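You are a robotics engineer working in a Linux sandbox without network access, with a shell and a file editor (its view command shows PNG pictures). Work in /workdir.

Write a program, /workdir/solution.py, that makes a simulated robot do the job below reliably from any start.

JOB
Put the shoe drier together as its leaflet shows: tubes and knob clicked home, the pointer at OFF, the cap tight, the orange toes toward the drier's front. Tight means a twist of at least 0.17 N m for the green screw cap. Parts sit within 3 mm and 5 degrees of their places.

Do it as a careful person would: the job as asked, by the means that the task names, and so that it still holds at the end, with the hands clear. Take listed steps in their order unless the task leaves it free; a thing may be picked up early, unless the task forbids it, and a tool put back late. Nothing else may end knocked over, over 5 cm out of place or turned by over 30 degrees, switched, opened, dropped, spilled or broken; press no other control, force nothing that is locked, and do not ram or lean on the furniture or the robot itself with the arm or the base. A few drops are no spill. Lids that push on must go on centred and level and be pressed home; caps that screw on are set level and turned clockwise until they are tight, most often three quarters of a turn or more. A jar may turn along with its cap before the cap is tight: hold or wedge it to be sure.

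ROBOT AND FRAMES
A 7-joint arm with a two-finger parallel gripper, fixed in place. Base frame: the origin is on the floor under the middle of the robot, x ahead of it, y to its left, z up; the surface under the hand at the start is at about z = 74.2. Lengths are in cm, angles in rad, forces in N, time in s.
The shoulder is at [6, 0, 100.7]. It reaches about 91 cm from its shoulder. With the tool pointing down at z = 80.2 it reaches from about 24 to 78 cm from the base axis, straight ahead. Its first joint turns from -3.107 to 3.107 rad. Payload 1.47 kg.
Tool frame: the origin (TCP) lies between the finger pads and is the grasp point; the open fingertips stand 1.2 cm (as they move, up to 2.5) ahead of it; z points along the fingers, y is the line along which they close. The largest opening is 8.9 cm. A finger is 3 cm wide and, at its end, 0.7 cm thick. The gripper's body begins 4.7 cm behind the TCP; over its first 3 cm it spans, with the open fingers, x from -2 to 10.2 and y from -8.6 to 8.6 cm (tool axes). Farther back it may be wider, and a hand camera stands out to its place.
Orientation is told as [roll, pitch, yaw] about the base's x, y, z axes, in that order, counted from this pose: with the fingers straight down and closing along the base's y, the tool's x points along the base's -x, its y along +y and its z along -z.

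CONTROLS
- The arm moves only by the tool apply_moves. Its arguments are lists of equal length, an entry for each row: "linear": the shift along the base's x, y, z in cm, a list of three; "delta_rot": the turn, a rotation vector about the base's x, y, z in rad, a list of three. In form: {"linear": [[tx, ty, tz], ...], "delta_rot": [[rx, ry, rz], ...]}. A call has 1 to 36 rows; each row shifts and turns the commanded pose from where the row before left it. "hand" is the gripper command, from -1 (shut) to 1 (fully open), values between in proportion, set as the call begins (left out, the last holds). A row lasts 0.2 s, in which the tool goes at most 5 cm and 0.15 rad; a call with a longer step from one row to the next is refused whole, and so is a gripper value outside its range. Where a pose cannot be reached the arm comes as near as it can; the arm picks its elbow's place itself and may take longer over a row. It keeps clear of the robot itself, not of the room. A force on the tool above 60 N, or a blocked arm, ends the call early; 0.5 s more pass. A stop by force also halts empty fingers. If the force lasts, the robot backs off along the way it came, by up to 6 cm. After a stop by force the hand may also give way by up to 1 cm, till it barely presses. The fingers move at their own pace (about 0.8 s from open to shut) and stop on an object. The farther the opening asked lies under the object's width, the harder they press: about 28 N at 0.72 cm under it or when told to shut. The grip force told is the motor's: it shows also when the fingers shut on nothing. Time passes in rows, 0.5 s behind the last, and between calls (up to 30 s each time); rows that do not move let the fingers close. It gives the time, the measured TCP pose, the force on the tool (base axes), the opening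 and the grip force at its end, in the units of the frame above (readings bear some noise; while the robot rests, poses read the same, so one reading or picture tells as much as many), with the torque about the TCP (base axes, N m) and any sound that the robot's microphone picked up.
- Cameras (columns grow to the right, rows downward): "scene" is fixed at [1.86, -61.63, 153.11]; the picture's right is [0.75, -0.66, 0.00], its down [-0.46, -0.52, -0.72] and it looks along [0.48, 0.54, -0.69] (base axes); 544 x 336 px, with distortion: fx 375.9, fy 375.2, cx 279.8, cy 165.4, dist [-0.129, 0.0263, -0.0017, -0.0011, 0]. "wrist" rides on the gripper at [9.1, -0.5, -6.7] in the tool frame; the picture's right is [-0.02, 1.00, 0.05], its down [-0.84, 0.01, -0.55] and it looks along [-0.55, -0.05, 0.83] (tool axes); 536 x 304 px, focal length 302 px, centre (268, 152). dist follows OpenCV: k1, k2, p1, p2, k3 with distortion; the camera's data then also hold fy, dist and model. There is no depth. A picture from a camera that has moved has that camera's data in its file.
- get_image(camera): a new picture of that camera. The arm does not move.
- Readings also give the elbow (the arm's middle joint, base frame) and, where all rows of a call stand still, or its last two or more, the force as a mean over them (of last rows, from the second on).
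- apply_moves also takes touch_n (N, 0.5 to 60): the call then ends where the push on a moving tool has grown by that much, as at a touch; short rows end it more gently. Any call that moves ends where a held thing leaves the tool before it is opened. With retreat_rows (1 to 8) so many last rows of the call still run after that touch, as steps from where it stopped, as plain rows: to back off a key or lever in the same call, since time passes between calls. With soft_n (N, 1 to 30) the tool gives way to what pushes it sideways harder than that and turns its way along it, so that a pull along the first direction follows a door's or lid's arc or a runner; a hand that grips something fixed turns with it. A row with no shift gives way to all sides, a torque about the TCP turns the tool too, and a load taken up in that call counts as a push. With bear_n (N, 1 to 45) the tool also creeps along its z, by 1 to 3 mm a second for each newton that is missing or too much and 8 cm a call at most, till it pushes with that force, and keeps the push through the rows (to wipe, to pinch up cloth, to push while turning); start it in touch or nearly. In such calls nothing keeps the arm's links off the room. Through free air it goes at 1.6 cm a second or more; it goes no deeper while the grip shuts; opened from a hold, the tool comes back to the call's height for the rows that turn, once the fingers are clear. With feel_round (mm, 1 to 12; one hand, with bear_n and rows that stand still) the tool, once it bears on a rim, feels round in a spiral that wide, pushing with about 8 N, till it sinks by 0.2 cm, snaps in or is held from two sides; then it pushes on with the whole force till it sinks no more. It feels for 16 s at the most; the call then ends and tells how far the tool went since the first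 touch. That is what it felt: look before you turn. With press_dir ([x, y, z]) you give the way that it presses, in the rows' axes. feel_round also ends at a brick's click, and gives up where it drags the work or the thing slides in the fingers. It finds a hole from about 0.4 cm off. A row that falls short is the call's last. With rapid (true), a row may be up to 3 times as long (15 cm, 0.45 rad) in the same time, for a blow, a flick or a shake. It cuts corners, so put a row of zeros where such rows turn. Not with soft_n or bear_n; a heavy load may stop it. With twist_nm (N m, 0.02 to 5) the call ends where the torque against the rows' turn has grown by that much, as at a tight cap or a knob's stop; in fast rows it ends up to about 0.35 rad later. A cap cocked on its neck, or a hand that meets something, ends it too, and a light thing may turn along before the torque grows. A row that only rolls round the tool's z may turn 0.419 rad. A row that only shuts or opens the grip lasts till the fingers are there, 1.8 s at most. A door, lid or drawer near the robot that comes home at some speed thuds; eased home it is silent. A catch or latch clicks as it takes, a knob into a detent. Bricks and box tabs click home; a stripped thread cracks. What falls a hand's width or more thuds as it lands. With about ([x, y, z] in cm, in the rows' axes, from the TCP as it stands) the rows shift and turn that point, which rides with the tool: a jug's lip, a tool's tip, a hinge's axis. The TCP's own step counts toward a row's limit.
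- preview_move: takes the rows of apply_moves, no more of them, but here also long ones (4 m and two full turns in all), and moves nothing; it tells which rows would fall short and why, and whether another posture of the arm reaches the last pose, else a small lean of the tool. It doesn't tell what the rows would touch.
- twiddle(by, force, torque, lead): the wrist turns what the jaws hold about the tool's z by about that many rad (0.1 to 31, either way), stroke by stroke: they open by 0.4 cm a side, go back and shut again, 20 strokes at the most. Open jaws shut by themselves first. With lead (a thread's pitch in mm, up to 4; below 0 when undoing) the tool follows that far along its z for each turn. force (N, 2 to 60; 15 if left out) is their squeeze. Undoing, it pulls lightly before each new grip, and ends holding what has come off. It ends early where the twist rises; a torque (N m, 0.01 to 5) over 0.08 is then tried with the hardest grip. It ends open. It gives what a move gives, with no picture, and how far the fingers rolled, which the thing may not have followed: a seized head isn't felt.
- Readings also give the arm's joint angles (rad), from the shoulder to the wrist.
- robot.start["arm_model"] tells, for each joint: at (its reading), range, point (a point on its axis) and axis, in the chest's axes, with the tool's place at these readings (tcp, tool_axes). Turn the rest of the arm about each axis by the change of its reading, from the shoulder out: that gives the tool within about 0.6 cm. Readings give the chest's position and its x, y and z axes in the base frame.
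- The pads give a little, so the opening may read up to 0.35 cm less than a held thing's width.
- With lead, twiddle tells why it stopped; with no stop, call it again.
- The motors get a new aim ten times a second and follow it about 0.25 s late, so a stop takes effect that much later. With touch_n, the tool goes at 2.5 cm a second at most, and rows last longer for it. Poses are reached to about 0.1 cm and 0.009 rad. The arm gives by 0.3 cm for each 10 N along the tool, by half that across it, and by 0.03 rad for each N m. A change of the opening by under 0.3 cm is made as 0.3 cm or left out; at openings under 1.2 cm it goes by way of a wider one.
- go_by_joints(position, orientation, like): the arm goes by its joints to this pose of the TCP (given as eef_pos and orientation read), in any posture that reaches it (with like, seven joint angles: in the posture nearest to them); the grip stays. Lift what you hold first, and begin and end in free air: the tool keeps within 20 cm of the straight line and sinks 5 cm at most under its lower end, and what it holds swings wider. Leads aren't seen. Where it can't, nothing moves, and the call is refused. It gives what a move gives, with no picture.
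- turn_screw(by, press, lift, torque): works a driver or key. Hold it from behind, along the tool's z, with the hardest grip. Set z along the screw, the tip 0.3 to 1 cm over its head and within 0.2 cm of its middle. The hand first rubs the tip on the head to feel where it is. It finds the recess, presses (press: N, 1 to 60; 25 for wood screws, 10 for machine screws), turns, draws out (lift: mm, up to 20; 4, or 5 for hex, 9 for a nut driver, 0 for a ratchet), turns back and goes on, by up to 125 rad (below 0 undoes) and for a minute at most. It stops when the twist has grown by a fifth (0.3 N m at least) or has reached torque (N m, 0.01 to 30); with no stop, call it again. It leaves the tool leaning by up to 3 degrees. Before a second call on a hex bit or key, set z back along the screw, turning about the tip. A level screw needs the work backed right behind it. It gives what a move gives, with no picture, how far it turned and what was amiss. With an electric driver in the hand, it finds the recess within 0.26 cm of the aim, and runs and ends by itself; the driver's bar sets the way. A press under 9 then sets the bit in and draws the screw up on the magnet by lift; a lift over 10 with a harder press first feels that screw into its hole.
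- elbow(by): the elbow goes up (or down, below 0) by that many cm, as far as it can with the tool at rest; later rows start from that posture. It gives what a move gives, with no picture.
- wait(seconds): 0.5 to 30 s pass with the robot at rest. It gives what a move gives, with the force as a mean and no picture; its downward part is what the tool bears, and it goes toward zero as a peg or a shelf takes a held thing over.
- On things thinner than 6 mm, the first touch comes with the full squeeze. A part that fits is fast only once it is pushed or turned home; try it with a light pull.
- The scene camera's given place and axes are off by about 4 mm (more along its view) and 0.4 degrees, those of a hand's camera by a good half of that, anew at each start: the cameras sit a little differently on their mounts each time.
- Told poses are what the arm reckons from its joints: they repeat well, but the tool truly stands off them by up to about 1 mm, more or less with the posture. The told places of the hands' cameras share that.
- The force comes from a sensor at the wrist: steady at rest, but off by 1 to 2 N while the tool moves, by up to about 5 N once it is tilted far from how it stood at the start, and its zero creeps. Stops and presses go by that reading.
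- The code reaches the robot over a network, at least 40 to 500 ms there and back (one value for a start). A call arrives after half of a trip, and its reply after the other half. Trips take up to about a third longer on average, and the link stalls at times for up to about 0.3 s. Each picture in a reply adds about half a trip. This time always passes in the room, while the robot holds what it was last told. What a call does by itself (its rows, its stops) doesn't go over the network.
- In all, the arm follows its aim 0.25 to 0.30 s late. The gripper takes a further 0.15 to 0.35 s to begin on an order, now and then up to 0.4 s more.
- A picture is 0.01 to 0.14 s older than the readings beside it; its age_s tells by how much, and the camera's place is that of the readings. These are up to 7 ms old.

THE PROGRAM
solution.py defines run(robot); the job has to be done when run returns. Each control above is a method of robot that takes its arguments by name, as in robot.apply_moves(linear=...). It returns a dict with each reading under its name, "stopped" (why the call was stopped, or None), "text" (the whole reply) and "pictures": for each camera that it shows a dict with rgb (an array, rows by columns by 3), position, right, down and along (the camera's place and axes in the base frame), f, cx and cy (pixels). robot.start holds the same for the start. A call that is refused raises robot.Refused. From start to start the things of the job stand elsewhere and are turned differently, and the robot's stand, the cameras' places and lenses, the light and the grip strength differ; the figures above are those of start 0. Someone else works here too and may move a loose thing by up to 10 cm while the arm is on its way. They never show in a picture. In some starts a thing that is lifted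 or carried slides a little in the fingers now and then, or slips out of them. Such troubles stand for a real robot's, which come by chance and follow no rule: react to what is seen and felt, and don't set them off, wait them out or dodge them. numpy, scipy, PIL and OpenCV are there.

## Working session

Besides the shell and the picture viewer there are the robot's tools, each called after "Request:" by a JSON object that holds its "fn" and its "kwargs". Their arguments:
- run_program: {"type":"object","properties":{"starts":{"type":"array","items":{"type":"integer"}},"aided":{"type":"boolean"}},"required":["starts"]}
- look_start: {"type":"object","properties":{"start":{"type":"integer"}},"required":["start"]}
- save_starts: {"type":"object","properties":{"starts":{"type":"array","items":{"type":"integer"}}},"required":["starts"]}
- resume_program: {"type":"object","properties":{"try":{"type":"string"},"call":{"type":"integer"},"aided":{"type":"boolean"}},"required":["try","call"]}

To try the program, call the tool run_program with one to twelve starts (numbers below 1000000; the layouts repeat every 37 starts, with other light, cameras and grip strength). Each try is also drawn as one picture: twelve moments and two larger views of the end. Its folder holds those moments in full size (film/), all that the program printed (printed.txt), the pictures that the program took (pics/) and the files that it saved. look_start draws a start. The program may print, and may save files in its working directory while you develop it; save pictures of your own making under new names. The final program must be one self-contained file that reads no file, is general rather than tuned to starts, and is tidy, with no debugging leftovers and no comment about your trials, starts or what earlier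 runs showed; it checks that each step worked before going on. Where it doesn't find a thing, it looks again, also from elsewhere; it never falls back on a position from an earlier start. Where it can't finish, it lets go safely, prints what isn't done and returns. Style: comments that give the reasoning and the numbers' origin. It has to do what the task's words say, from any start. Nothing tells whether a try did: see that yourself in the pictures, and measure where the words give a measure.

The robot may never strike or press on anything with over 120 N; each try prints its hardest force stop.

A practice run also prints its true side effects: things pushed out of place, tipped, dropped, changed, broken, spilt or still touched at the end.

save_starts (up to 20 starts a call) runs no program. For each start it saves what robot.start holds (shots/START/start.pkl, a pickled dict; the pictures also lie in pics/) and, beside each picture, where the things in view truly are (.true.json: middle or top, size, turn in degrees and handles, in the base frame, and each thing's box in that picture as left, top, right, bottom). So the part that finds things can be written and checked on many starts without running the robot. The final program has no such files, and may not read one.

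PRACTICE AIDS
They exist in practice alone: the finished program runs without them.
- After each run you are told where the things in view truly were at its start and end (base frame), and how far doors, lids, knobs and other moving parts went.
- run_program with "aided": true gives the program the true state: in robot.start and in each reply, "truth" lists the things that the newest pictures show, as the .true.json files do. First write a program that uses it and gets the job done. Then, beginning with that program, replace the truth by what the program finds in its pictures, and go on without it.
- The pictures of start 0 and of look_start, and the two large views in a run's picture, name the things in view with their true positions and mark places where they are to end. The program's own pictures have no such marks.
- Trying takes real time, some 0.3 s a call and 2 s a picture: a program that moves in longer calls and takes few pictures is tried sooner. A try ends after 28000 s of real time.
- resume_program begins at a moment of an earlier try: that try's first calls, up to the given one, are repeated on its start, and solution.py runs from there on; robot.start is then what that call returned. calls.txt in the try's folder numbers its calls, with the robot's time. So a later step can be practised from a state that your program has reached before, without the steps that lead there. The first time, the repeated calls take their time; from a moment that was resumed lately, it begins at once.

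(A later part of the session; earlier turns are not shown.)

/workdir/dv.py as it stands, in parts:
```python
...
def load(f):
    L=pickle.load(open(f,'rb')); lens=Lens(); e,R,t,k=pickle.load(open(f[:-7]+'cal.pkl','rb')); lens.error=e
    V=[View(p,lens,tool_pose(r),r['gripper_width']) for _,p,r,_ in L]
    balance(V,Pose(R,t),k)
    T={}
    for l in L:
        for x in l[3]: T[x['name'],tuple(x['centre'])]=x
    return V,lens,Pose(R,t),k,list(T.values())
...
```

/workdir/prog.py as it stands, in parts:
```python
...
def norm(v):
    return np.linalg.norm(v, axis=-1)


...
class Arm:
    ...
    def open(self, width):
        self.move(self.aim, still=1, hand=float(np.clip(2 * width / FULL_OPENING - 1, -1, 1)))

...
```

```bash
cd /workdir && for s in 19 20 29 33; do echo "== $s"; grep -nE "^# (SETUP|DRAG|PLAN|inspect|TROUBLE|SPARE)|above|force on" runs/029_start$s/trace.txt | cut -c1-220; done
```

```text
== 19
44:# SETUP orange nozzle [0.    0.997 0.079] [28.788 60.64  74.629]
45:# PLAN orange nozzle False 7.981 5.689 60.000
62:  55 apply {'touch_n': 3} t=104.0 p=[23.51, 58.04, 77.07] o=[0.001, -0.6, 0.464] F=[-1.5, 1.4, 2.1] mF=None T=[-0.23, -0.1, -0.17] w=4.23 j7=-1.244 ez=121.9 stopped in row 13: the force on the tool changed by as much 
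77:# inspect [np.float64(0.7934470778494405)] 4 (array([27.718, 59.778, 76.54 ]), array([-0.719, -0.315, -0.619])) [28.788 60.64  74.629] [-0.89  -0.448 -0.079]
78:# PLAN orange nozzle False 12.458 1.631 -130.000
95:  83 apply {'touch_n': 3} t=155.8 p=[37.5, 29.18, 76.19] o=[-0.002, -0.107, -1.588] F=[-0.2, -0.8, -0.4] mF=None T=[0.1, -0.04, 0.01] w=4.2 j7=-0.674 ez=127.18 stopped in row 12: the force on the tool changed by as mu
110:# inspect [np.float64(0.8464676068694718)] 4 (array([37.643, 33.568, 76.431]), array([-0.023, -0.784, -0.62 ])) [37.568 33.914 76.137] [-0.013 -0.83  -0.557]
111:# PLAN orange nozzle False 11.624 1.630 -130.000
126:  109 apply {'touch_n': 3} t=201.8 p=[37.54, 29.24, 75.96] o=[0.002, -0.103, -1.588] F=[-0.2, -0.7, 0.1] mF=None T=[0.08, -0.03, 0.02] w=4.17 j7=-0.658 ez=127.12 stopped in row 12: the force on the tool changed by as
141:# inspect [np.float64(0.8386158357507554)] 4 (array([37.613, 33.586, 76.42 ]), array([-0.017, -0.785, -0.619])) [37.568 33.914 76.137] [-0.013 -0.83  -0.557]
142:# PLAN orange nozzle False 11.940 1.631 130.000
157:  135 apply {'touch_n': 3} t=250.6 p=[37.55, 29.17, 76.06] o=[0.0, 0.103, 1.555] F=[-0.2, -0.3, 0.2] mF=None T=[0.05, -0.04, 0.0] w=4.2 j7=2.466 ez=127.19 stopped in row 12: the force on the tool changed by as much a
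172:# inspect [np.float64(0.8465779565794184)] 4 (array([37.579, 33.642, 76.387]), array([ 0.001, -0.785, -0.62 ])) [37.568 33.914 76.137] [-0.013 -0.83  -0.557]
173:# PLAN orange nozzle False 13.127 3.132 -130.000
188:  161 apply {'touch_n': 3} t=293.1 p=[37.54, 29.21, 76.02] o=[-0.002, -0.11, -1.586] F=[-0.3, -0.5, 0.3] mF=None T=[0.07, -0.05, 0.01] w=4.2 j7=-0.663 ez=127.1 stopped in row 12: the force on the tool changed by as m
203:# inspect [np.float64(0.8266085736983657)] 4 (array([37.505, 33.68 , 76.414]), array([ 0.011, -0.786, -0.618])) [37.568 33.914 76.137] [-0.013 -0.83  -0.557]
204:# PLAN orange nozzle False 13.445 3.135 130.000
219:  187 apply {'touch_n': 3} t=342.5 p=[37.56, 29.32, 76.05] o=[0.0, 0.103, 1.555] F=[-0.2, -0.3, 0.2] mF=None T=[0.05, -0.07, 0.01] w=4.2 j7=2.466 ez=127.18 stopped in row 12: the force on the tool changed by as much 
234:# inspect [np.float64(0.8291605227095864)] 4 (array([37.542, 33.577, 76.398]), array([ 0.003, -0.785, -0.619])) [37.568 33.914 76.137] [-0.013 -0.83  -0.557]
235:# PLAN orange nozzle False 14.374 4.382 -130.000
250:  213 apply {'touch_n': 3} t=385.4 p=[37.55, 28.11, 76.08] o=[0.002, -0.108, -1.589] F=[0.1, -0.3, 0.4] mF=None T=[0.07, 0.01, 0.0] w=4.2 j7=-0.686 ez=127.39 stopped in row 12: the force on the tool changed by as muc
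253:# SETUP blue nozzle [-0.    -0.987  0.159] [28.368 60.459 74.458]
254:# PLAN blue nozzle False 9.873 7.165 52.500
272:  230 apply {'touch_n': 3} t=415.5 p=[23.78, 58.12, 76.77] o=[0.004, -0.557, 0.468] F=[-1.2, 1.6, 2.3] mF=None T=[-0.25, -0.09, -0.15] w=3.85 j7=-1.353 ez=121.7 stopped in row 13: the force on the tool changed by as 
287:# inspect [np.float64(0.8402979188768933)] 4 (array([28.087, 60.344, 74.748]), array([-0.873, -0.458, -0.167])) [28.368 60.459 74.458] [-0.889 -0.447  0.1  ]
288:# PLAN blue nozzle False 12.986 6.954 65.000
307:  259 apply {'touch_n': 3} t=464.4 p=[11.13, 42.98, 78.01] o=[-0.002, 1.135, 2.967] F=[-3.5, 2.4, 2.9] mF=None T=[-0.1, 0.21, -0.25] w=3.85 j7=2.796 ez=119.58 stopped in row 11: the force on the tool changed by as mu
323:# inspect [np.float64(0.9277813809586584)] 4 (array([13.519, 42.521, 73.107]), array([-0.,  0.,  1.])) [13.496 42.515 73.121] [0. 0. 1.]
324:# SETUP STANDS
325:# SETUP short tube [ 1.    -0.    -0.001] [28.711 60.611 74.441]
326:# PLAN short tube False 6.703 1.571 22.500
332:  279 apply {'touch_n': 6} t=494.4 p=[6.58, 72.76, 81.33] o=[0.005, 0.386, -0.445] F=[0.3, -0.5, -0.3] mF=None T=[0.06, 0.04, -0.02] w=4.55 j7=-1.435 ez=111.82 stopped in row 15: the force on the tool changed by as m
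333:# SETUPFAIL the fingers met something on their way to it
== 20
44:# SETUP orange nozzle [0.    0.997 0.079] [32.721 21.861 74.856]
45:# PLAN orange nozzle False 9.208 3.071 -22.500
58:  52 apply {'touch_n': 3} t=97.8 p=[27.56, 26.99, 76.69] o=[0.002, 1.255, 2.367] F=[-0.2, 0.1, 0.2] mF=None T=[-0.03, -0.12, 0.06] w=4.29 j7=2.868 ez=120.91 stopped in row 11: the force on the tool changed by as much 
74:# inspect [np.float64(0.8782091337448611)] 4 (array([31.304, 23.21 , 76.494]), array([-0.564,  0.546, -0.62 ])) [32.721 21.861 74.856] [-0.712  0.698 -0.079]
75:# PLAN orange nozzle False 8.185 1.630 130.000
90:  79 apply {'touch_n': 3} t=140.2 p=[30.63, 24.02, 76.04] o=[0.0, 0.106, -0.839] F=[0.0, 0.3, 0.5] mF=None T=[-0.04, 0.03, 0.0] w=4.29 j7=-1.803 ez=129.61 stopped in row 13: the force on the tool changed by as much as
106:# inspect [np.float64(0.8732621865576082)] 4 (array([33.634, 20.586, 76.55 ]), array([-0.519,  0.587, -0.622])) [33.878 20.391 76.399] [-0.556  0.617 -0.557]
107:# PLAN orange nozzle False 8.204 1.627 130.000
122:  106 apply {'touch_n': 3} t=186.0 p=[30.56, 24.14, 76.18] o=[0.002, 0.105, -0.838] F=[-0.4, 0.0, 0.1] mF=None T=[0.0, -0.01, -0.02] w=4.33 j7=-1.794 ez=129.69 stopped in row 13: the force on the tool changed by as m
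138:# inspect [np.float64(0.868621314160068)] 4 (array([33.625, 20.675, 76.545]), array([-0.518,  0.588, -0.621])) [33.878 20.391 76.399] [-0.556  0.617 -0.557]
139:# PLAN orange nozzle False 8.518 1.628 -130.000
154:  133 apply {'touch_n': 3} t=233.9 p=[30.61, 24.11, 76.13] o=[0.003, -0.103, 2.3] F=[-0.4, -0.2, 0.3] mF=None T=[0.02, -0.04, 0.0] w=4.33 j7=1.358 ez=129.6 stopped in row 13: the force on the tool changed by as much 
169:# inspect [np.float64(0.8807806484789114)] 4 (array([33.625, 20.645, 76.548]), array([-0.515,  0.59 , -0.622])) [33.878 20.391 76.399] [-0.556  0.617 -0.557]
170:# PLAN orange nozzle False 11.812 7.945 -60.000
188:  162 apply {'touch_n': 3} t=286.5 p=[25.99, 26.61, 79.52] o=[0.006, -0.951, 1.758] F=[0.1, -0.1, -0.4] mF=None T=[0.12, 0.01, -0.02] w=4.29 j7=0.379 ez=130.0 stopped in row 12: the force on the tool changed by as mu
204:# inspect [np.float64(0.8615460446340828)] 4 (array([25.449, 28.788, 74.636]), array([ 0.246, -0.925,  0.291])) [25.445 29.377 73.45 ] [-0.019  0.098  0.995]
205:# PLAN orange nozzle False 1.246 0.034 75.000
218:  188 apply {'touch_n': 3} t=333.7 p=[31.14, 23.41, 79.14] o=[0.004, 1.309, 2.305] F=[-0.4, 0.1, 0.1] mF=None T=[-0.01, -0.07, 0.04] w=4.25 j7=2.866 ez=122.19 stopped in row 12: the force on the tool changed by as mu
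234:# inspect [np.float64(0.8957735886678775)] 4 (array([31.056, 23.607, 73.244]), array([ 0., -0.,  1.])) [31.006 23.575 73.312] [0. 0. 1.]
235:# SETUP STANDS
236:# SETUP blue nozzle [-0.    -0.987  0.159] [23.436 27.327 74.68 ]
237:# PLAN blue nozzle False 9.345 5.071 -22.500
252:  215 apply {'touch_n': 3} t=382.0 p=[21.46, 33.46, 78.48] o=[-0.002, 1.077, 1.86] F=[-2.4, 0.7, -1.2] mF=None T=[-0.05, -0.04, 0.11] w=3.98 j7=2.871 ez=118.7 stopped in row 3: the force on the tool changed by as muc
267:# inspect [np.float64(0.8909466021346097)] 4 (array([21.746, 29.425, 74.94 ]), array([ 0.039,  0.983, -0.178])) [23.436 27.327 74.68 ] [-0.284  0.954  0.1  ]
268:# PLAN blue nozzle False 10.039 6.966 65.000
277:  236 apply {} t=412.7 p=[22.86, 37.16, 80.92] o=[0.134, -0.587, -1.696] F=[1.2, -0.7, -0.3] mF=None T=[0.05, 0.09, -0.05] w=6.86 j7=-0.086 ez=124.69 stopped in row 2: the force on the tool passed its limit at 82 N (
278:# SETUPFAIL stopped in row 2: the force on the tool passed its limit at 82 N (the readings are from after the stop); the commanded pose is now the measured one
315:# SETUP short tube [ 1.    -0.    -0.001] [44.886 51.175 74.924]
316:# PLAN short tube False 8.286 3.594 -30.000
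335:  285 apply {'touch_n': 3} t=502.2 p=[50.16, 46.6, 76.69] o=[0.002, 1.049, -0.714] F=[0.1, -0.2, 0.2] mF=None T=[0.1, 0.14, -0.02] w=2.46 j7=-2.241 ez=105.7 stopped in row 12: the force on the tool changed by as much
351:# inspect [np.float64(0.6335457158241904)] 4 (array([45.072, 51.466, 74.877]), array([ 0.743, -0.67 ,  0.007])) [44.886 51.175 74.924] [ 0.756 -0.655  0.001]
352:# DRAG [ 1.75  -3.031  0.   ]
373:# inspect [np.float64(0.6240783409405264)] 4 (array([46.388, 49.26 , 74.881]), array([ 0.769, -0.639,  0.005])) [46.822 48.435 74.877] [ 0.743 -0.67   0.007]
374:# DRAG [-2.681  2.25   0.   ] [ 0.  0. -1.]
394:# inspect [np.float64(0.625727284300833)] 4 (array([44.062, 51.252, 74.847]), array([ 0.764, -0.646, -0.   ])) [43.707 51.51  74.881] [ 0.769 -0.639  0.005]
395:# DRAG [-2.681  2.25   0.   ] [ 0.  0. -1.]
415:# inspect [np.float64(0.6497751910437415)] 4 (array([41.611, 53.215, 74.924]), array([ 0.762, -0.648, -0.   ])) [41.381 53.502 74.847] [ 0.764 -0.646 -0.   ]
416:# PLAN short tube False 5.785 2.036 65.000
429:  369 apply {'touch_n': 3} t=768.6 p=[0.45, 59.25, 79.65] o=[-0.004, 1.134, 0.118] F=[0.4, 0.4, -0.2] mF=None T=[-0.05, 0.19, 0.07] w=2.5 j7=-2.354 ez=111.91 stopped in row 12: the force on the tool changed by as muc
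446:# inspect [np.float64(0.7889508241567819)] 4 (array([-1.418, 59.055, 73.27 ]), array([ 0., -0.,  1.])) [-1.472 59.02  73.312] [0. 0. 1.]
447:# SETUP STANDS
== 29
43:# SETUP orange nozzle [0.    0.997 0.079] [-14.068  61.025  76.105]
44:# PLAN orange nozzle False 6.302 4.118 -37.500
55:# SETUPFAIL the part slipped out of the fingers
93:# SETUP orange nozzle [ 0.997 -0.    -0.071] [14.521 29.884 76.328]
94:# PLAN orange nozzle False 12.215 7.165 52.500
111:  97 apply {'touch_n': 3} t=188.1 p=[15.36, 32.65, 78.54] o=[0.0, -0.583, -1.878] F=[0.1, -0.1, -0.2] mF=None T=[-0.04, 0.03, -0.02] w=3.16 j7=0.031 ez=126.48 stopped in row 8: the force on the tool changed by as muc
126:# inspect [np.float64(0.8678591457194063)] 4 (array([14.45 , 30.035, 76.329]), array([0.256, 0.964, 0.065])) [14.521 29.884 76.328] [0.298 0.952 0.071]
127:# PLAN orange nozzle False 7.103 4.046 55.000
140:  122 apply {'touch_n': 3} t=234.7 p=[16.3, 32.17, 77.27] o=[-0.004, 0.96, -1.091] F=[-0.5, -0.1, 0.2] mF=None T=[0.0, -0.05, -0.08] w=3.16 j7=-2.878 ez=129.22 stopped in row 11: the force on the tool changed by as m
156:# inspect [np.float64(0.915259428658719)] 4 (array([15.685, 33.101, 74.443]), array([ 0., -0.,  1.])) [15.792 33.113 74.432] [0. 0. 1.]
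157:# SETUP STANDS
158:# SETUP short tube [ 1.    -0.    -0.001] [-8.305 62.891 76.179]
159:# PLAN short tube False 8.942 3.594 -30.000
176:  151 apply {'touch_n': 3} t=288.8 p=[-11.93, 56.45, 77.89] o=[-0.005, 1.046, -2.093] F=[-0.6, -0.1, 0.8] mF=None T=[-0.04, -0.07, -0.1] w=2.67 j7=2.41 ez=117.7 stopped in row 11: the force on the tool changed by as 
195:# inspect [np.float64(0.8618176732748334)] 4 (array([-8.058, 63.287, 76.179]), array([-0.493, -0.87 , -0.   ])) [-8.305 62.891 76.179] [-0.491 -0.871  0.001]
196:# PLAN short tube False 3.972 1.849 70.000
208:# SETUPFAIL the part slipped out of the fingers
== 33
44:# SETUP orange nozzle [0.    0.997 0.079] [51.679 39.378 74.702]
45:# PLAN orange nozzle False 8.097 5.052 -30.000
58:  52 apply {'touch_n': 3} t=109.8 p=[44.9, 39.86, 76.67] o=[0.166, 1.124, 3.107] F=[-0.5, 0.8, -1.3] mF=None T=[-0.11, -0.14, -0.11] w=4.35 j7=2.543 ez=120.3 stopped in row 12: the force on the tool changed by as much
74:# inspect [np.float64(0.7957040117499179)] 4 (array([50.37 , 39.286, 76.473]), array([-0.783,  0.039, -0.621])) [51.679 39.378 74.702] [-0.996  0.031 -0.079]
75:# DRAG [-0.608  3.447  0.   ]
95:# inspect [np.float64(0.8001092612686991)] 4 (array([49.935, 41.999, 76.501]), array([-0.781, -0.049, -0.622])) [49.762 42.732 76.473] [-0.783  0.039 -0.621]
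96:# PLAN orange nozzle False 10.378 5.458 -65.000
115:  101 apply {'touch_n': 3} t=210.3 p=[45.75, 41.05, 79.14] o=[0.002, -0.939, -0.014] F=[-0.3, 0.5, -0.7] mF=None T=[-0.03, -0.15, -0.04] w=4.24 j7=-0.693 ez=123.7 stopped in row 13: the force on the tool changed by a
131:# inspect [np.float64(0.8082143225739968)] 4 (array([47.934, 41.028, 74.488]), array([-0.957,  0.009,  0.291])) [47.986 41.01  73.46 ] [ 0.199 -0.002  0.98 ]
132:# PLAN orange nozzle False 0.376 0.034 75.000
145:  127 apply {'touch_n': 3} t=257.5 p=[42.09, 44.89, 78.92] o=[-0.003, 1.309, -1.456] F=[0.5, -0.9, 1.0] mF=None T=[-0.08, -0.06, 0.05] w=4.2 j7=-2.756 ez=120.71 stopped in row 12: the force on the tool changed by as 
161:# inspect [np.float64(0.9127367410754583)] 4 (array([42.115, 44.749, 73.168]), array([-0.,  0.,  1.])) [42.093 44.784 73.191] [0. 0. 1.]
162:# SETUP STANDS
163:# SETUP orange nozzle [ 0.997 -0.    -0.071] None
164:# SETUP filter [ 1.    -0.    -0.001] [ 39.886 -16.829  73.724]
165:# PLAN filter False 5.568 4.618 -37.500
175:# SETUPFAIL the fingers did not close on it as planned
```

```bash
cd /workdir && sed -n 236,282p runs/029_start20/trace.txt | cut -c1-260; echo; sed -n 325,336p runs/029_start19/trace.txt | cut -c1-260; echo; sed -n 164,178p runs/029_start33/trace.txt | cut -c1-260; cat t11.py
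```

```text
# SETUP blue nozzle [-0.    -0.987  0.159] [23.436 27.327 74.68 ]
# PLAN blue nozzle False 9.345 5.071 -22.500
  204 go_by {} t=360.2 p=[48.54, 42.34, 84.43] o=[-0.002, -0.391, 0.866] F=[-0.1, -0.2, -0.6] mF=None T=[0.07, -0.05, -0.01] w=8.89 j7=-2.784 ez=124.51  
  205 apply {'hand': 0.3870985131867142} t=361.8 p=[48.56, 42.34, 84.44] o=[-0.002, -0.393, 0.866] F=[-0.2, -0.1, -0.4] mF=[-0.15, -0.12, -0.47] T=[0.05, -0.05, -0.01] w=6.2 j7=-2.784 ez=124.51  
  206 look[55]
# refit blue nozzle 0.917 [-0.02  -0.093 -0.   ]
  207 apply {} t=362.9 p=[48.72, 42.66, 83.52] o=[-0.002, -0.393, 0.853] F=[0.1, -0.1, -0.9] mF=None T=[0.09, -0.03, 0.0] w=6.2 j7=-2.745 ez=124.11  
  208 apply {'touch_n': 6} t=365.7 p=[49.7, 43.9, 79.79] o=[-0.002, -0.393, 0.853] F=[0.1, -0.3, -0.8] mF=None T=[0.09, -0.04, 0.0] w=6.2 j7=-2.681 ez=121.71  
  209 apply {'hand': -1.0} t=367.1 p=[49.69, 43.9, 79.8] o=[-0.003, -0.393, 0.855] F=[0.0, -0.3, -0.2] mF=[0.07, -0.3, -0.39] T=[0.08, -0.02, 0.01] w=3.98 j7=-2.681 ez=121.79  
# grip 0.007
  210 apply {} t=368.3 p=[49.72, 43.87, 82.79] o=[-0.001, -0.391, 0.853] F=[-0.1, 0.0, -1.1] mF=None T=[0.03, -0.03, -0.02] w=3.98 j7=-2.731 ez=122.89  
# REFUSED go_by_joints it found no way there; nothing moved {'position': [49.75349984448623, 43.882558516370295, 110.77020911286633], 'orientation': [0.0009585283344816786, -0.39242417322200795, 0.8503281825031719], 'like': [1.6115321693131204, 0.2993780044261
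  211 go_by {} t=373.0 p=[54.86, 39.71, 90.24] o=[0.211, 0.241, -2.33] F=[-0.2, -0.1, -1.0] mF=None T=[0.04, -0.06, 0.0] w=3.98 j7=0.073 ez=125.19  
  212 go_by {} t=377.0 p=[49.78, 43.86, 110.74] o=[0.0, -0.389, 0.857] F=[-0.1, 0.0, -1.1] mF=None T=[0.04, -0.05, -0.02] w=3.98 j7=2.88 ez=128.01  
  213 go_by {} t=379.3 p=[21.59, 33.37, 110.76] o=[-0.005, 1.08, 1.857] F=[0.2, -0.1, -0.7] mF=None T=[-0.03, -0.03, 0.0] w=3.98 j7=2.545 ez=126.1  
  214 go_by {} t=380.8 p=[21.52, 33.51, 78.59] o=[-0.005, 1.077, 1.866] F=[-2.5, 0.7, 2.1] mF=None T=[0.07, -0.13, 0.16] w=3.98 j7=2.869 ez=118.8  
  215 apply {'touch_n': 3} t=382.0 p=[21.46, 33.46, 78.48] o=[-0.002, 1.077, 1.86] F=[-2.4, 0.7, -1.2] mF=None T=[-0.05, -0.04, 0.11] w=3.98 j7=2.871 ez=118.7 stopped in row 3: the force on the tool changed by as much as was asked; the commanded pose now lies 
  216 apply {'hand': 0.11910112359550573} t=383.4 p=[21.37, 33.46, 78.46] o=[-0.004, 1.074, 1.868] F=[-5.2, 0.4, 0.9] mF=[-4.83, 0.26, 0.68] T=[0.02, -0.11, 0.18] w=4.84 j7=2.871 ez=118.79  
  217 apply {} t=385.0 p=[20.56, 36.81, 80.46] o=[-0.002, 1.077, 1.862] F=[-0.1, -0.2, -0.5] mF=None T=[-0.08, -0.07, 0.04] w=4.91 j7=2.848 ez=117.51  
  218 go_by {} t=388.0 p=[23.47, 27.91, 89.0] o=[-0.002, -0.002, 1.916] F=[0.0, -0.6, -0.1] mF=None T=[0.11, 0.01, 0.01] w=4.91 j7=2.22 ez=129.9  
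  219 apply {'hand': 1.0} t=389.6 p=[23.47, 27.91, 89.0] o=[-0.002, -0.002, 1.916] F=[0.1, -0.6, -0.1] mF=[0.08, -0.63, -0.09] T=[0.1, 0.03, 0.0] w=8.89 j7=2.22 ez=129.9  
  220 look[56]
  221 go_by {} t=392.1 p=[25.22, 31.29, 89.05] o=[0.0, 0.0, -2.863] F=[-0.1, -0.2, -0.7] mF=None T=[0.04, -0.01, 0.0] w=8.89 j7=0.747 ez=130.39  
  222 apply {'hand': 1.0} t=393.1 p=[25.21, 31.27, 89.04] o=[0.0, 0.0, -2.866] F=[0.0, -0.3, -0.8] mF=[-0.02, -0.22, -0.72] T=[0.06, 0.01, 0.0] w=8.89 j7=0.749 ez=130.39  
  223 look[57]
  224 go_by {} t=395.7 p=[21.71, 33.2, 89.06] o=[0.004, 0.0, -1.267] F=[0.0, -0.2, -0.4] mF=None T=[0.04, 0.0, 0.01] w=8.89 j7=-0.749 ez=130.39  
  225 apply {'hand': 1.0} t=396.7 p=[21.72, 33.2, 89.05] o=[0.002, 0.0, -1.269] F=[-0.1, -0.1, -0.4] mF=[-0.04, -0.16, -0.44] T=[0.02, -0.01, 0.01] w=8.89 j7=-0.747 ez=130.39  
  226 look[58]
  227 go_by {} t=399.2 p=[19.79, 29.89, 89.03] o=[0.002, -0.002, 0.232] F=[0.3, 0.1, 0.1] mF=None T=[-0.01, 0.07, 0.0] w=8.89 j7=-2.231 ez=129.89  
  228 apply {'hand': 1.0} t=400.3 p=[19.8, 29.9, 89.03] o=[0.002, -0.002, 0.231] F=[0.3, 0.1, 0.0] mF=[0.35, 0.06, 0.06] T=[0.0, 0.06, 0.0] w=8.89 j7=-2.229 ez=129.89  
  229 look[59]
# inspect [np.float64(0.8909466021346097)] 4 (array([21.746, 29.425, 74.94 ]), array([ 0.039,  0.983, -0.178])) [23.436 27.327 74.68 ] [-0.284  0.954  0.1  ]
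# PLAN blue nozzle False 10.039 6.966 65.000
  230 go_by {} t=407.5 p=[22.11, 36.79, 80.54] o=[0.056, -0.607, -1.646] F=[1.4, -0.9, 10.2] mF=None T=[0.02, -0.5, 0.01] w=9.01 j7=-0.143 ez=124.48  
  231 apply {'hand': 0.3870985131867142} t=409.7 p=[22.68, 37.25, 81.28] o=[0.084, -0.597, -1.658] F=[8.7, 3.3, 20.6] mF=[7.01, 2.31, 17.82] T=[0.08, -1.0, 0.09] w=6.47 j7=-0.134 ez=124.7  
  232 look[60]
# refit blue nozzle 0.788 [ 0.036 -0.136 -0.   ]
  233 go_by {} t=410.6 p=[22.63, 37.28, 81.14] o=[0.117, -0.597, -1.681] F=[3.9, -5.5, 43.8] mF=None T=[-0.13, -1.75, -0.04] w=6.55 j7=-0.105 ez=124.61  
  234 apply {'hand': 0.3870985131867142} t=411.6 p=[22.62, 37.29, 81.14] o=[0.117, -0.597, -1.681] F=[3.9, -5.4, 43.9] mF=[3.97, -5.45, 43.92] T=[-0.12, -1.77, -0.04] w=6.55 j7=-0.103 ez=124.61  
  235 look[61]
# refit blue nozzle 0.740 [ 0.052 -0.169 -0.   ]
  236 apply {} t=412.7 p=[22.86, 37.16, 80.92] o=[0.134, -0.587, -1.696] F=[1.2, -0.7, -0.3] mF=None T=[0.05, 0.09, -0.05] w=6.86 j7=-0.086 ez=124.69 stopped in row 2: the force on the tool passed its limit at 82 N (the readings are from after the stop); the c
# SETUPFAIL stopped in row 2: the force on the tool passed its limit at 82 N (the readings are from after the stop); the commanded pose is now the measured one
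  237 go_by {} t=413.9 p=[22.92, 37.21, 92.9] o=[0.134, -0.585, -1.695] F=[0.1, -0.2, -0.1] mF=None T=[0.01, 0.0, 0.0] w=6.83 j7=-0.145 ez=127.41  
  238 go_by {} t=415.1 p=[22.87, 37.25, 104.98] o=[0.134, -0.586, -1.693] F=[-0.5, -0.1, -0.8] mF=None T=[-0.06, -0.08, 0.05] w=6.83 j7=-0.208 ez=128.01  
  239 go_by {} t=416.2 p=[22.9, 37.2, 109.05] o=[0.134, -0.588, -1.693] F=[0.5, -0.3, -0.2] mF=None T=[0.02, 0.04, -0.03] w=6.83 j7=-0.234 ez=127.9  
  240 apply {'hand': 1.0} t=417.6 p=[22.9, 37.2, 109.05] o=[0.134, -0.588, -1.695] F=[0.5, -0.3, -0.2] mF=[0.5, -0.32, -0.15] T=[0.01, 0.04, -0.03] w=8.89 j7=-0.234 ez=127.9  

# SETUP short tube [ 1.    -0.    -0.001] [28.711 60.611 74.441]
# PLAN short tube False 6.703 1.571 22.500
  275 go_by {} t=488.1 p=[8.58, 71.81, 86.39] o=[0.0, 0.389, -0.417] F=[0.8, -0.1, -1.5] mF=None T=[0.04, 0.18, 0.03] w=8.86 j7=-1.464 ez=113.93  
  276 apply {'hand': 0.03576121616894201} t=489.7 p=[8.57, 71.8, 86.49] o=[0.002, 0.391, -0.417] F=[0.5, -0.7, -1.0] mF=[0.46, -0.45, -0.99] T=[0.11, 0.12, -0.01] w=4.55 j7=-1.464 ez=114.01  
  277 look[71]
# refit short tube 0.925 [-0.014  0.123  0.   ]
  278 apply {} t=490.7 p=[8.23, 72.01, 85.67] o=[0.0, 0.396, -0.447] F=[0.3, -0.3, -0.5] mF=None T=[0.07, 0.07, -0.01] w=4.55 j7=-1.443 ez=113.91  
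  279 apply {'touch_n': 6} t=494.4 p=[6.58, 72.76, 81.33] o=[0.005, 0.386, -0.445] F=[0.3, -0.5, -0.3] mF=None T=[0.06, 0.04, -0.02] w=4.55 j7=-1.435 ez=111.82 stopped in row 15: the force on the tool changed by as much as was asked; the commanded pose now lie
# SETUPFAIL the fingers met something on their way to it
  280 apply {} t=496.2 p=[8.59, 71.7, 86.58] o=[-0.005, 0.395, -0.449] F=[0.9, -0.4, -1.1] mF=None T=[0.08, 0.17, 0.0] w=4.55 j7=-1.433 ez=114.39  
  281 go_by {} t=497.5 p=[8.54, 71.79, 98.56] o=[-0.002, 0.395, -0.442] F=[0.4, -0.6, -1.2] mF=None T=[0.1, 0.11, -0.01] w=4.55 j7=-1.229 ez=113.8  
  282 go_by {} t=498.7 p=[8.35, 65.75, 108.99] o=[0.0, 0.396, -0.443] F=[0.3, -1.0, -1.0] mF=None T=[0.15, 0.09, -0.05] w=4.55 j7=-1.29 ez=121.5  

# SETUP filter [ 1.    -0.    -0.001] [ 39.886 -16.829  73.724]
# PLAN filter False 5.568 4.618 -37.500
  143 go_by {} t=292.9 p=[32.08, -28.16, 90.83] o=[-0.002, -0.656, -1.452] F=[0.5, 0.6, -0.5] mF=None T=[-0.08, 0.09, -0.04] w=8.88 j7=-1.513 ez=129.49  
  144 go_by {} t=294.3 p=[32.14, -28.12, 83.12] o=[-0.005, -0.655, -1.45] F=[0.2, 0.2, -0.3] mF=None T=[-0.03, 0.07, 0.0] w=8.88 j7=-1.018 ez=130.5  
  145 apply {'hand': 0.4540423887601197} t=296.1 p=[32.12, -28.11, 83.13] o=[-0.003, -0.655, -1.45] F=[0.5, 0.2, -0.3] mF=[0.41, 0.25, -0.37] T=[-0.03, 0.11, -0.03] w=6.48 j7=-1.021 ez=130.5  
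  146 look[41]
# refit filter 0.669 [ 0.06   0.369 -0.   ]
  147 apply {} t=297.3 p=[32.29, -28.51, 82.33] o=[0.012, -0.658, -1.483] F=[0.2, 0.0, -0.7] mF=None T=[-0.05, 0.07, 0.0] w=6.48 j7=-0.937 ez=130.4  
  148 apply {'touch_n': 6} t=299.4 p=[32.43, -30.12, 80.22] o=[0.007, -0.651, -1.487] F=[0.7, 0.4, -0.6] mF=None T=[-0.08, 0.13, -0.04] w=6.48 j7=-0.827 ez=129.89  
  149 apply {'hand': -1.0} t=301.8 p=[32.5, -30.2, 80.45] o=[0.005, -0.658, -1.485] F=[1.0, -0.6, 4.0] mF=[0.69, 0.19, 2.23] T=[-0.16, 0.15, -0.01] w=2.6 j7=-0.829 ez=130.02  
# grip -1.670
# SETUPFAIL the fingers did not close on it as planned
  150 apply {'hand': 0.1843794674118051} t=304.0 p=[32.5, -30.17, 80.44] o=[0.004, -0.658, -1.484] F=[0.6, 0.2, -0.5] mF=[0.51, 0.26, -0.32] T=[-0.06, 0.11, -0.04] w=5.28 j7=-0.831 ez=130.02  
  151 apply {} t=305.3 p=[32.26, -28.42, 82.4] o=[0.004, -0.658, -1.484] F=[0.3, 0.3, -0.5] mF=None T=[-0.06, 0.08, -0.02] w=5.28 j7=-0.949 ez=130.4  
  152 go_by {} t=307.1 p=[32.27, -28.47, 94.35] o=[0.005, -0.658, -1.482] F=[0.5, 0.3, -0.9] mF=None T=[-0.1, 0.08, -0.03] w=5.28 j7=-1.656 ez=128.88  
from dv import *
R=loadrun(sys.argv[1])
ims=[]
for i in map(int,sys.argv[2:]):
    im=R[i].v.raw[...,::-1].copy(); cv2.putText(im,str(i),(3,16),0,.6,(0,0,255),2); ims.append(im)
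mont(ims,'v/a.png',3,1.0)
```

```bash
cd /workdir && python3 t11.py 029_start20 55 56 57 58 59 60; grep -h "no longer" runs/0{18,19,22,28}_start*/printed.txt | sort | uniq -c; python3 - <<'E'
import pickle
L=pickle.load(open('/workdir/runs/029_start20/log.pkl','rb'))
for i,e in enumerate(L):
    for t in e['truth'] or []:
        if 'base' in str(t.get('name','')): print(i,e['n'],t.get('middle'),t.get('turn'))
E
```

```text
      2 cap: it is no longer where it was seen
      2 cedar: it is no longer where it was seen
      5 knob: it is no longer where it was seen
0 1 None None
1 2 None None
2 5 None None
3 7 None None
4 9 None None
5 11 None None
6 13 None None
7 15 None None
8 17 None None
9 19 None None
10 21 None None
11 23 None None
12 25 None None
13 27 None None
14 29 None None
15 31 None None
16 33 None None
17 35 None None
18 37 None None
19 39 None None
20 41 None None
21 44 None None
22 58 None None
23 61 None None
24 64 None None
25 67 None None
26 70 None None
27 73 None None
28 85 None None
29 88 None None
30 91 None None
31 94 None None
32 97 None None
33 100 None None
34 112 None None
35 115 None None
36 118 None None
37 121 None None
38 124 None None
39 127 None None
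40 138 None None
41 141 None None
42 144 None None
43 147 None None
44 151 None None
45 154 None None
46 168 None None
47 171 None None
48 174 None None
49 177 None None
50 180 None None
51 194 None None
52 197 None None
53 200 None None
54 203 None None
55 206 None None
56 220 None None
57 223 None None
58 226 None None
59 229 None None
60 232 None None
61 235 None None
62 242 None None
63 244 None None
64 246 None None
65 248 None None
66 250 None None
67 252 None None
68 254 None None
69 256 None None
70 258 None None
71 260 None None
72 262 None None
73 264 None None
74 266 None None
75 268 None None
76 270 None None
77 273 None None
78 276 None None
79 291 None None
80 294 None None
81 297 None None
82 300 None None
83 311 None None
84 314 None None
85 317 None None
86 320 None None
87 330 None None
88 333 None None
89 336 None None
90 339 None None
91 349 None None
92 352 None None
93 355 None None
94 358 None None
95 361 None None
96 375 None None
97 378 None None
98 381 None None
99 385 None None
```

View /workdir/v/a.png

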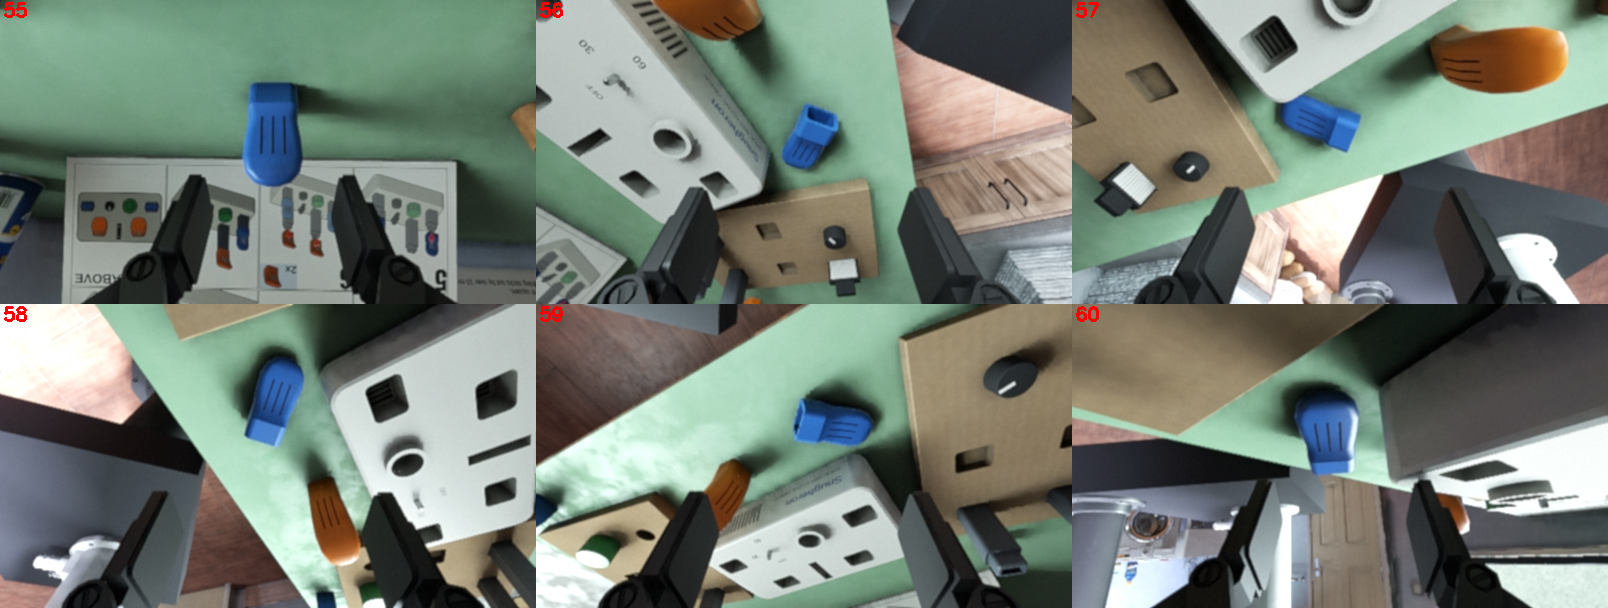

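```bash
cd /workdir && python3 - <<'E'
import pickle
L=pickle.load(open('/workdir/runs/029_start20/log.pkl','rb'))
prev=None
for i,e in enumerate(L):
    for t in e['truth'] or []:
        if 'base' in str(t.get('name','')):
            d={k:v for k,v in t.items() if k not in('box','name','size','handles')}
            s=str({k:v for k,v in d.items() if 'box' not in k})[:150]
            if s!=prev: print(i,e['n'],s)
            prev=s
E
sed -n 44,62p runs/029_start20/trace.txt | cut -c1-200
```

```text
0 1 {'centre': [41.9, 34.9, 76.7], 'yaw': -44.0, 'tilt': 0, 'foot_top_z': [73.3, 80.1]}
55 206 {'centre': [36.9, 33.2, 76.7], 'yaw': -42.0, 'tilt': 0, 'foot_top_z': [73.3, 80.1]}
56 220 {'centre': [37.2, 33.3, 76.7], 'yaw': -44.0, 'tilt': 0, 'foot_top_z': [73.3, 80.1]}
# SETUP orange nozzle [0.    0.997 0.079] [32.721 21.861 74.856]
# PLAN orange nozzle False 9.208 3.071 -22.500
  42 go_by {} t=79.2 p=[25.91, 39.62, 85.82] o=[0.0, -0.398, -1.673] F=[-0.3, 0.0, 0.2] mF=None T=[0.02, -0.06, 0.02] w=8.89 j7=-0.229 ez=126.6  
  43 apply {'hand': 0.4451004345259699} t=80.8 p=[25.91, 39.62, 85.83] o=[0.0, -0.398, -1.672] F=[-0.3, 0.1, 0.2] mF=[-0.24, -0.03, 0.18] T=[0.0, -0.05, 0.02] w=6.4 j7=-0.229 ez=126.6  
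  44 look[21]
# refit orange nozzle 0.862 [-0.077  0.112  0.   ]
  45 apply {} t=81.7 p=[25.85, 39.18, 84.93] o=[0.002, -0.389, -1.691] F=[0.0, 0.0, 0.3] mF=None T=[0.01, -0.02, 0.0] w=6.4 j7=-0.216 ez=126.71  
  46 apply {'touch_n': 6} t=85.0 p=[25.6, 37.34, 80.34] o=[0.002, -0.389, -1.691] F=[0.0, 0.5, 0.3] mF=None T=[-0.06, -0.01, 0.02] w=6.4 j7=-0.22 ez=126.21  
  47 apply {'hand': -1.0} t=87.1 p=[25.54, 37.4, 80.35] o=[0.002, -0.389, -1.691] F=[-0.2, -0.1, 0.1] mF=[-0.13, 0.12, 0.31] T=[0.03, -0.01, 0.02] w=4.29 j7=-0.218 ez=126.21  
# grip 0.059
  48 apply {} t=88.3 p=[25.54, 37.39, 83.38] o=[0.002, -0.387, -1.691] F=[0.2, -0.2, -0.5] mF=None T=[0.04, 0.02, -0.01] w=4.29 j7=-0.227 ez=126.98  
  49 go_by {} t=89.4 p=[25.61, 37.38, 87.36] o=[0.002, -0.387, -1.691] F=[-0.3, 0.2, -0.4] mF=None T=[-0.01, -0.05, 0.02] w=4.29 j7=-0.239 ez=127.91  
  50 go_by {} t=93.9 p=[27.59, 26.92, 87.3] o=[0.004, 1.257, 2.368] F=[-0.3, -0.3, -0.4] mF=None T=[0.03, -0.05, 0.05] w=4.29 j7=2.71 ez=126.41  
  51 go_by {} t=95.0 p=[27.57, 26.97, 78.42] o=[0.006, 1.257, 2.37] F=[-0.3, -0.1, -0.4] mF=None T=[0.02, -0.05, 0.05] w=4.29 j7=2.845 ez=122.0  
  52 apply {'touch_n': 3} t=97.8 p=[27.56, 26.99, 76.69] o=[0.002, 1.255, 2.367] F=[-0.2, 0.1, 0.2] mF=None T=[-0.03, -0.12, 0.06] w=4.29 j7=2.868 ez=120.91 stopped in row 11: the force on the tool ch
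  53 apply {'hand': 0.18876404494382015} t=99.2 p=[27.56, 27.0, 76.69] o=[0.002, 1.255, 2.367] F=[-0.4, 0.0, 0.0] mF=[-0.34, -0.07, -0.03] T=[-0.01, -0.08, 0.06] w=5.23 j7=2.868 ez=120.91  
  54 apply {} t=100.9 p=[24.22, 30.26, 78.25] o=[0.002, 1.255, 2.367] F=[-0.2, 0.1, -0.1] mF=None T=[-0.02, -0.09, 0.02] w=5.23 j7=2.84 ez=120.58  
  55 go_by {} t=102.3 p=[24.15, 30.17, 89.36] o=[0.003, 1.255, 2.37] F=[-0.2, -0.2, -0.3] mF=None T=[-0.04, -0.11, 0.02] w=5.23 j7=2.69 ez=126.0  
  56 go_by {} t=104.0 p=[30.17, 21.76, 89.36] o=[0.0, -0.002, 1.637] F=[0.0, 0.5, 0.0] mF=None T=[-0.08, -0.01, 0.0] w=5.23 j7=2.218 ez=129.7  
```

```bash
cd /workdir && grep -l "base is no" runs/*/printed.txt; cat runs/*/printed.txt | grep -E "^[a-z ]+: " | sort | uniq -c | sort -rn | cut -c1-150 | head -30; ls runs | cut -d_ -f1 | uniq -c | tr '\n' ' '; ls runs/028_start151; cat runs/020_start20/printed.txt runs/0*_start20/printed.txt | head -30
```

```text
runs/010_start13/printed.txt
runs/010_start2/printed.txt
runs/010_start21/printed.txt
     13 orange nozzle: it was not felt under the fingertips
     12 blue nozzle: there is no way to take it
     10 orange nozzle: the drier's base is not to be seen
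      8 orange nozzle: there is no grasp that reaches its seat
      8 blue nozzle: it is not to be seen
      7 orange nozzle: it is not to be seen
      7 long tube: from close by, it is not where it seemed to be
      7 knob: its pointer does not stay at OFF
      7 knob: it is no longer where it was seen
      7 cedar: there is no way to take it
      6 orange nozzle: from close by, it is not where it seemed to be
      6 long tube: it is not to be seen
      6 last look: the drier's base is not to be seen
      6 cap: it does not go into its seat
      5 knob: its pointer is not to be seen
      5 filter: from close by, it is not where it seemed to be
      5 blue nozzle: the part slipped out of the fingers
      4 orange nozzle: the part slipped out of the fingers
      4 orange nozzle: it is no longer where it was seen
      4 chest position: [0.0, 0.02, 100.71]
      4 cedar: it is no longer where it was seen
      4 cap: it is no longer where it was seen
      3 knob: the part slipped out of the fingers
      3 cap: the part slipped out of the fingers
      3 cap: it does not get tight
      2 orientation: [0.0, -0.45, -0.004]
      2 orange nozzle: the fingers did not close on it as planned
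      2 long tube: there is no way to take it
      2 filter: it is not to be seen
      2 filter: it does not go into its seat
      1 002       1 004       1 005       1 006      12 007       4 008       4 009       4 010      10 011       8 012       5 013      12 014       7 015       5 016       4 017      12 018      12 019       1 020       1 021      12 022       1 023       1 024       1 025       1 026       1 027      12 028       4 029 calls.txt
film
film.png
log.pkl
pics
printed.txt
solution.py
trace.txt
knob: its pointer does not stay at OFF
knob: its pointer is not to be seen
knob: its pointer is not to be seen
knob: its pointer is not to be seen
knob: its pointer is not to be seen
knob: its pointer is not to be seen
Not done: knob, cap, short tube, short tube, long tube, long tube, blue nozzle, blue nozzle, orange nozzle, orange nozzle
orange nozzle: it is no longer where it was seen
orange nozzle: it was not felt under the fingertips
orange nozzle: it was not felt under the fingertips
orange nozzle: there is no grasp that reaches its seat
orange nozzle: it was not felt under the fingertips
orange nozzle: it was not felt under the fingertips
orange nozzle: it was not felt under the fingertips
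orange nozzle: it was not felt under the fingertips
Not done: orange nozzle
practice over
Not done: cedar, filter, knob, cap, short tube, short tube, long tube, long tube, blue nozzle, blue nozzle, orange nozzle, orange nozzle
practice over
Not done: cedar, filter, knob, cap, short tube, short tube, long tube, long tube, blue nozzle, blue nozzle, orange nozzle, orange nozzle
practice over
Not done: cedar, filter, knob, cap, short tube, short tube, long tube, long tube, blue nozzle, blue nozzle, orange nozzle, orange nozzlecat: runs/020_start20/printed.txt: No such file or directory
```

```bash
cd /workdir && cat > t60.py <<'E'
import pickle,glob,numpy as np,os
for d in sorted(glob.glob('runs/0[12]*_start*')):
    f=d+'/log.pkl'
    if not os.path.exists(f): continue
    try: L=pickle.load(open(f,'rb'))
    except Exception as e: continue
    ts=[e['base'][1] for e in L if isinstance(e,dict) and e.get('base')]
    if ts:
        dd=np.linalg.norm(np.array(ts)-ts[0],axis=1)
        tr=[t['centre'] for e in L for t in (e.get('truth') or []) if 'base' in t.get('name','')]
        td=np.linalg.norm(np.array(tr)-tr[0],axis=1).max() if tr else -1
        if dd.max()>1 or td>1: print(d,dd.max().round(1),np.argmax(dd>1),round(td,1))
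E
python3 t60.py
```

```text
runs/013_start22 8.8 22 8.7
runs/014_start28 1.8 33 1.8
runs/029_start20 0.0 0 5.3
```

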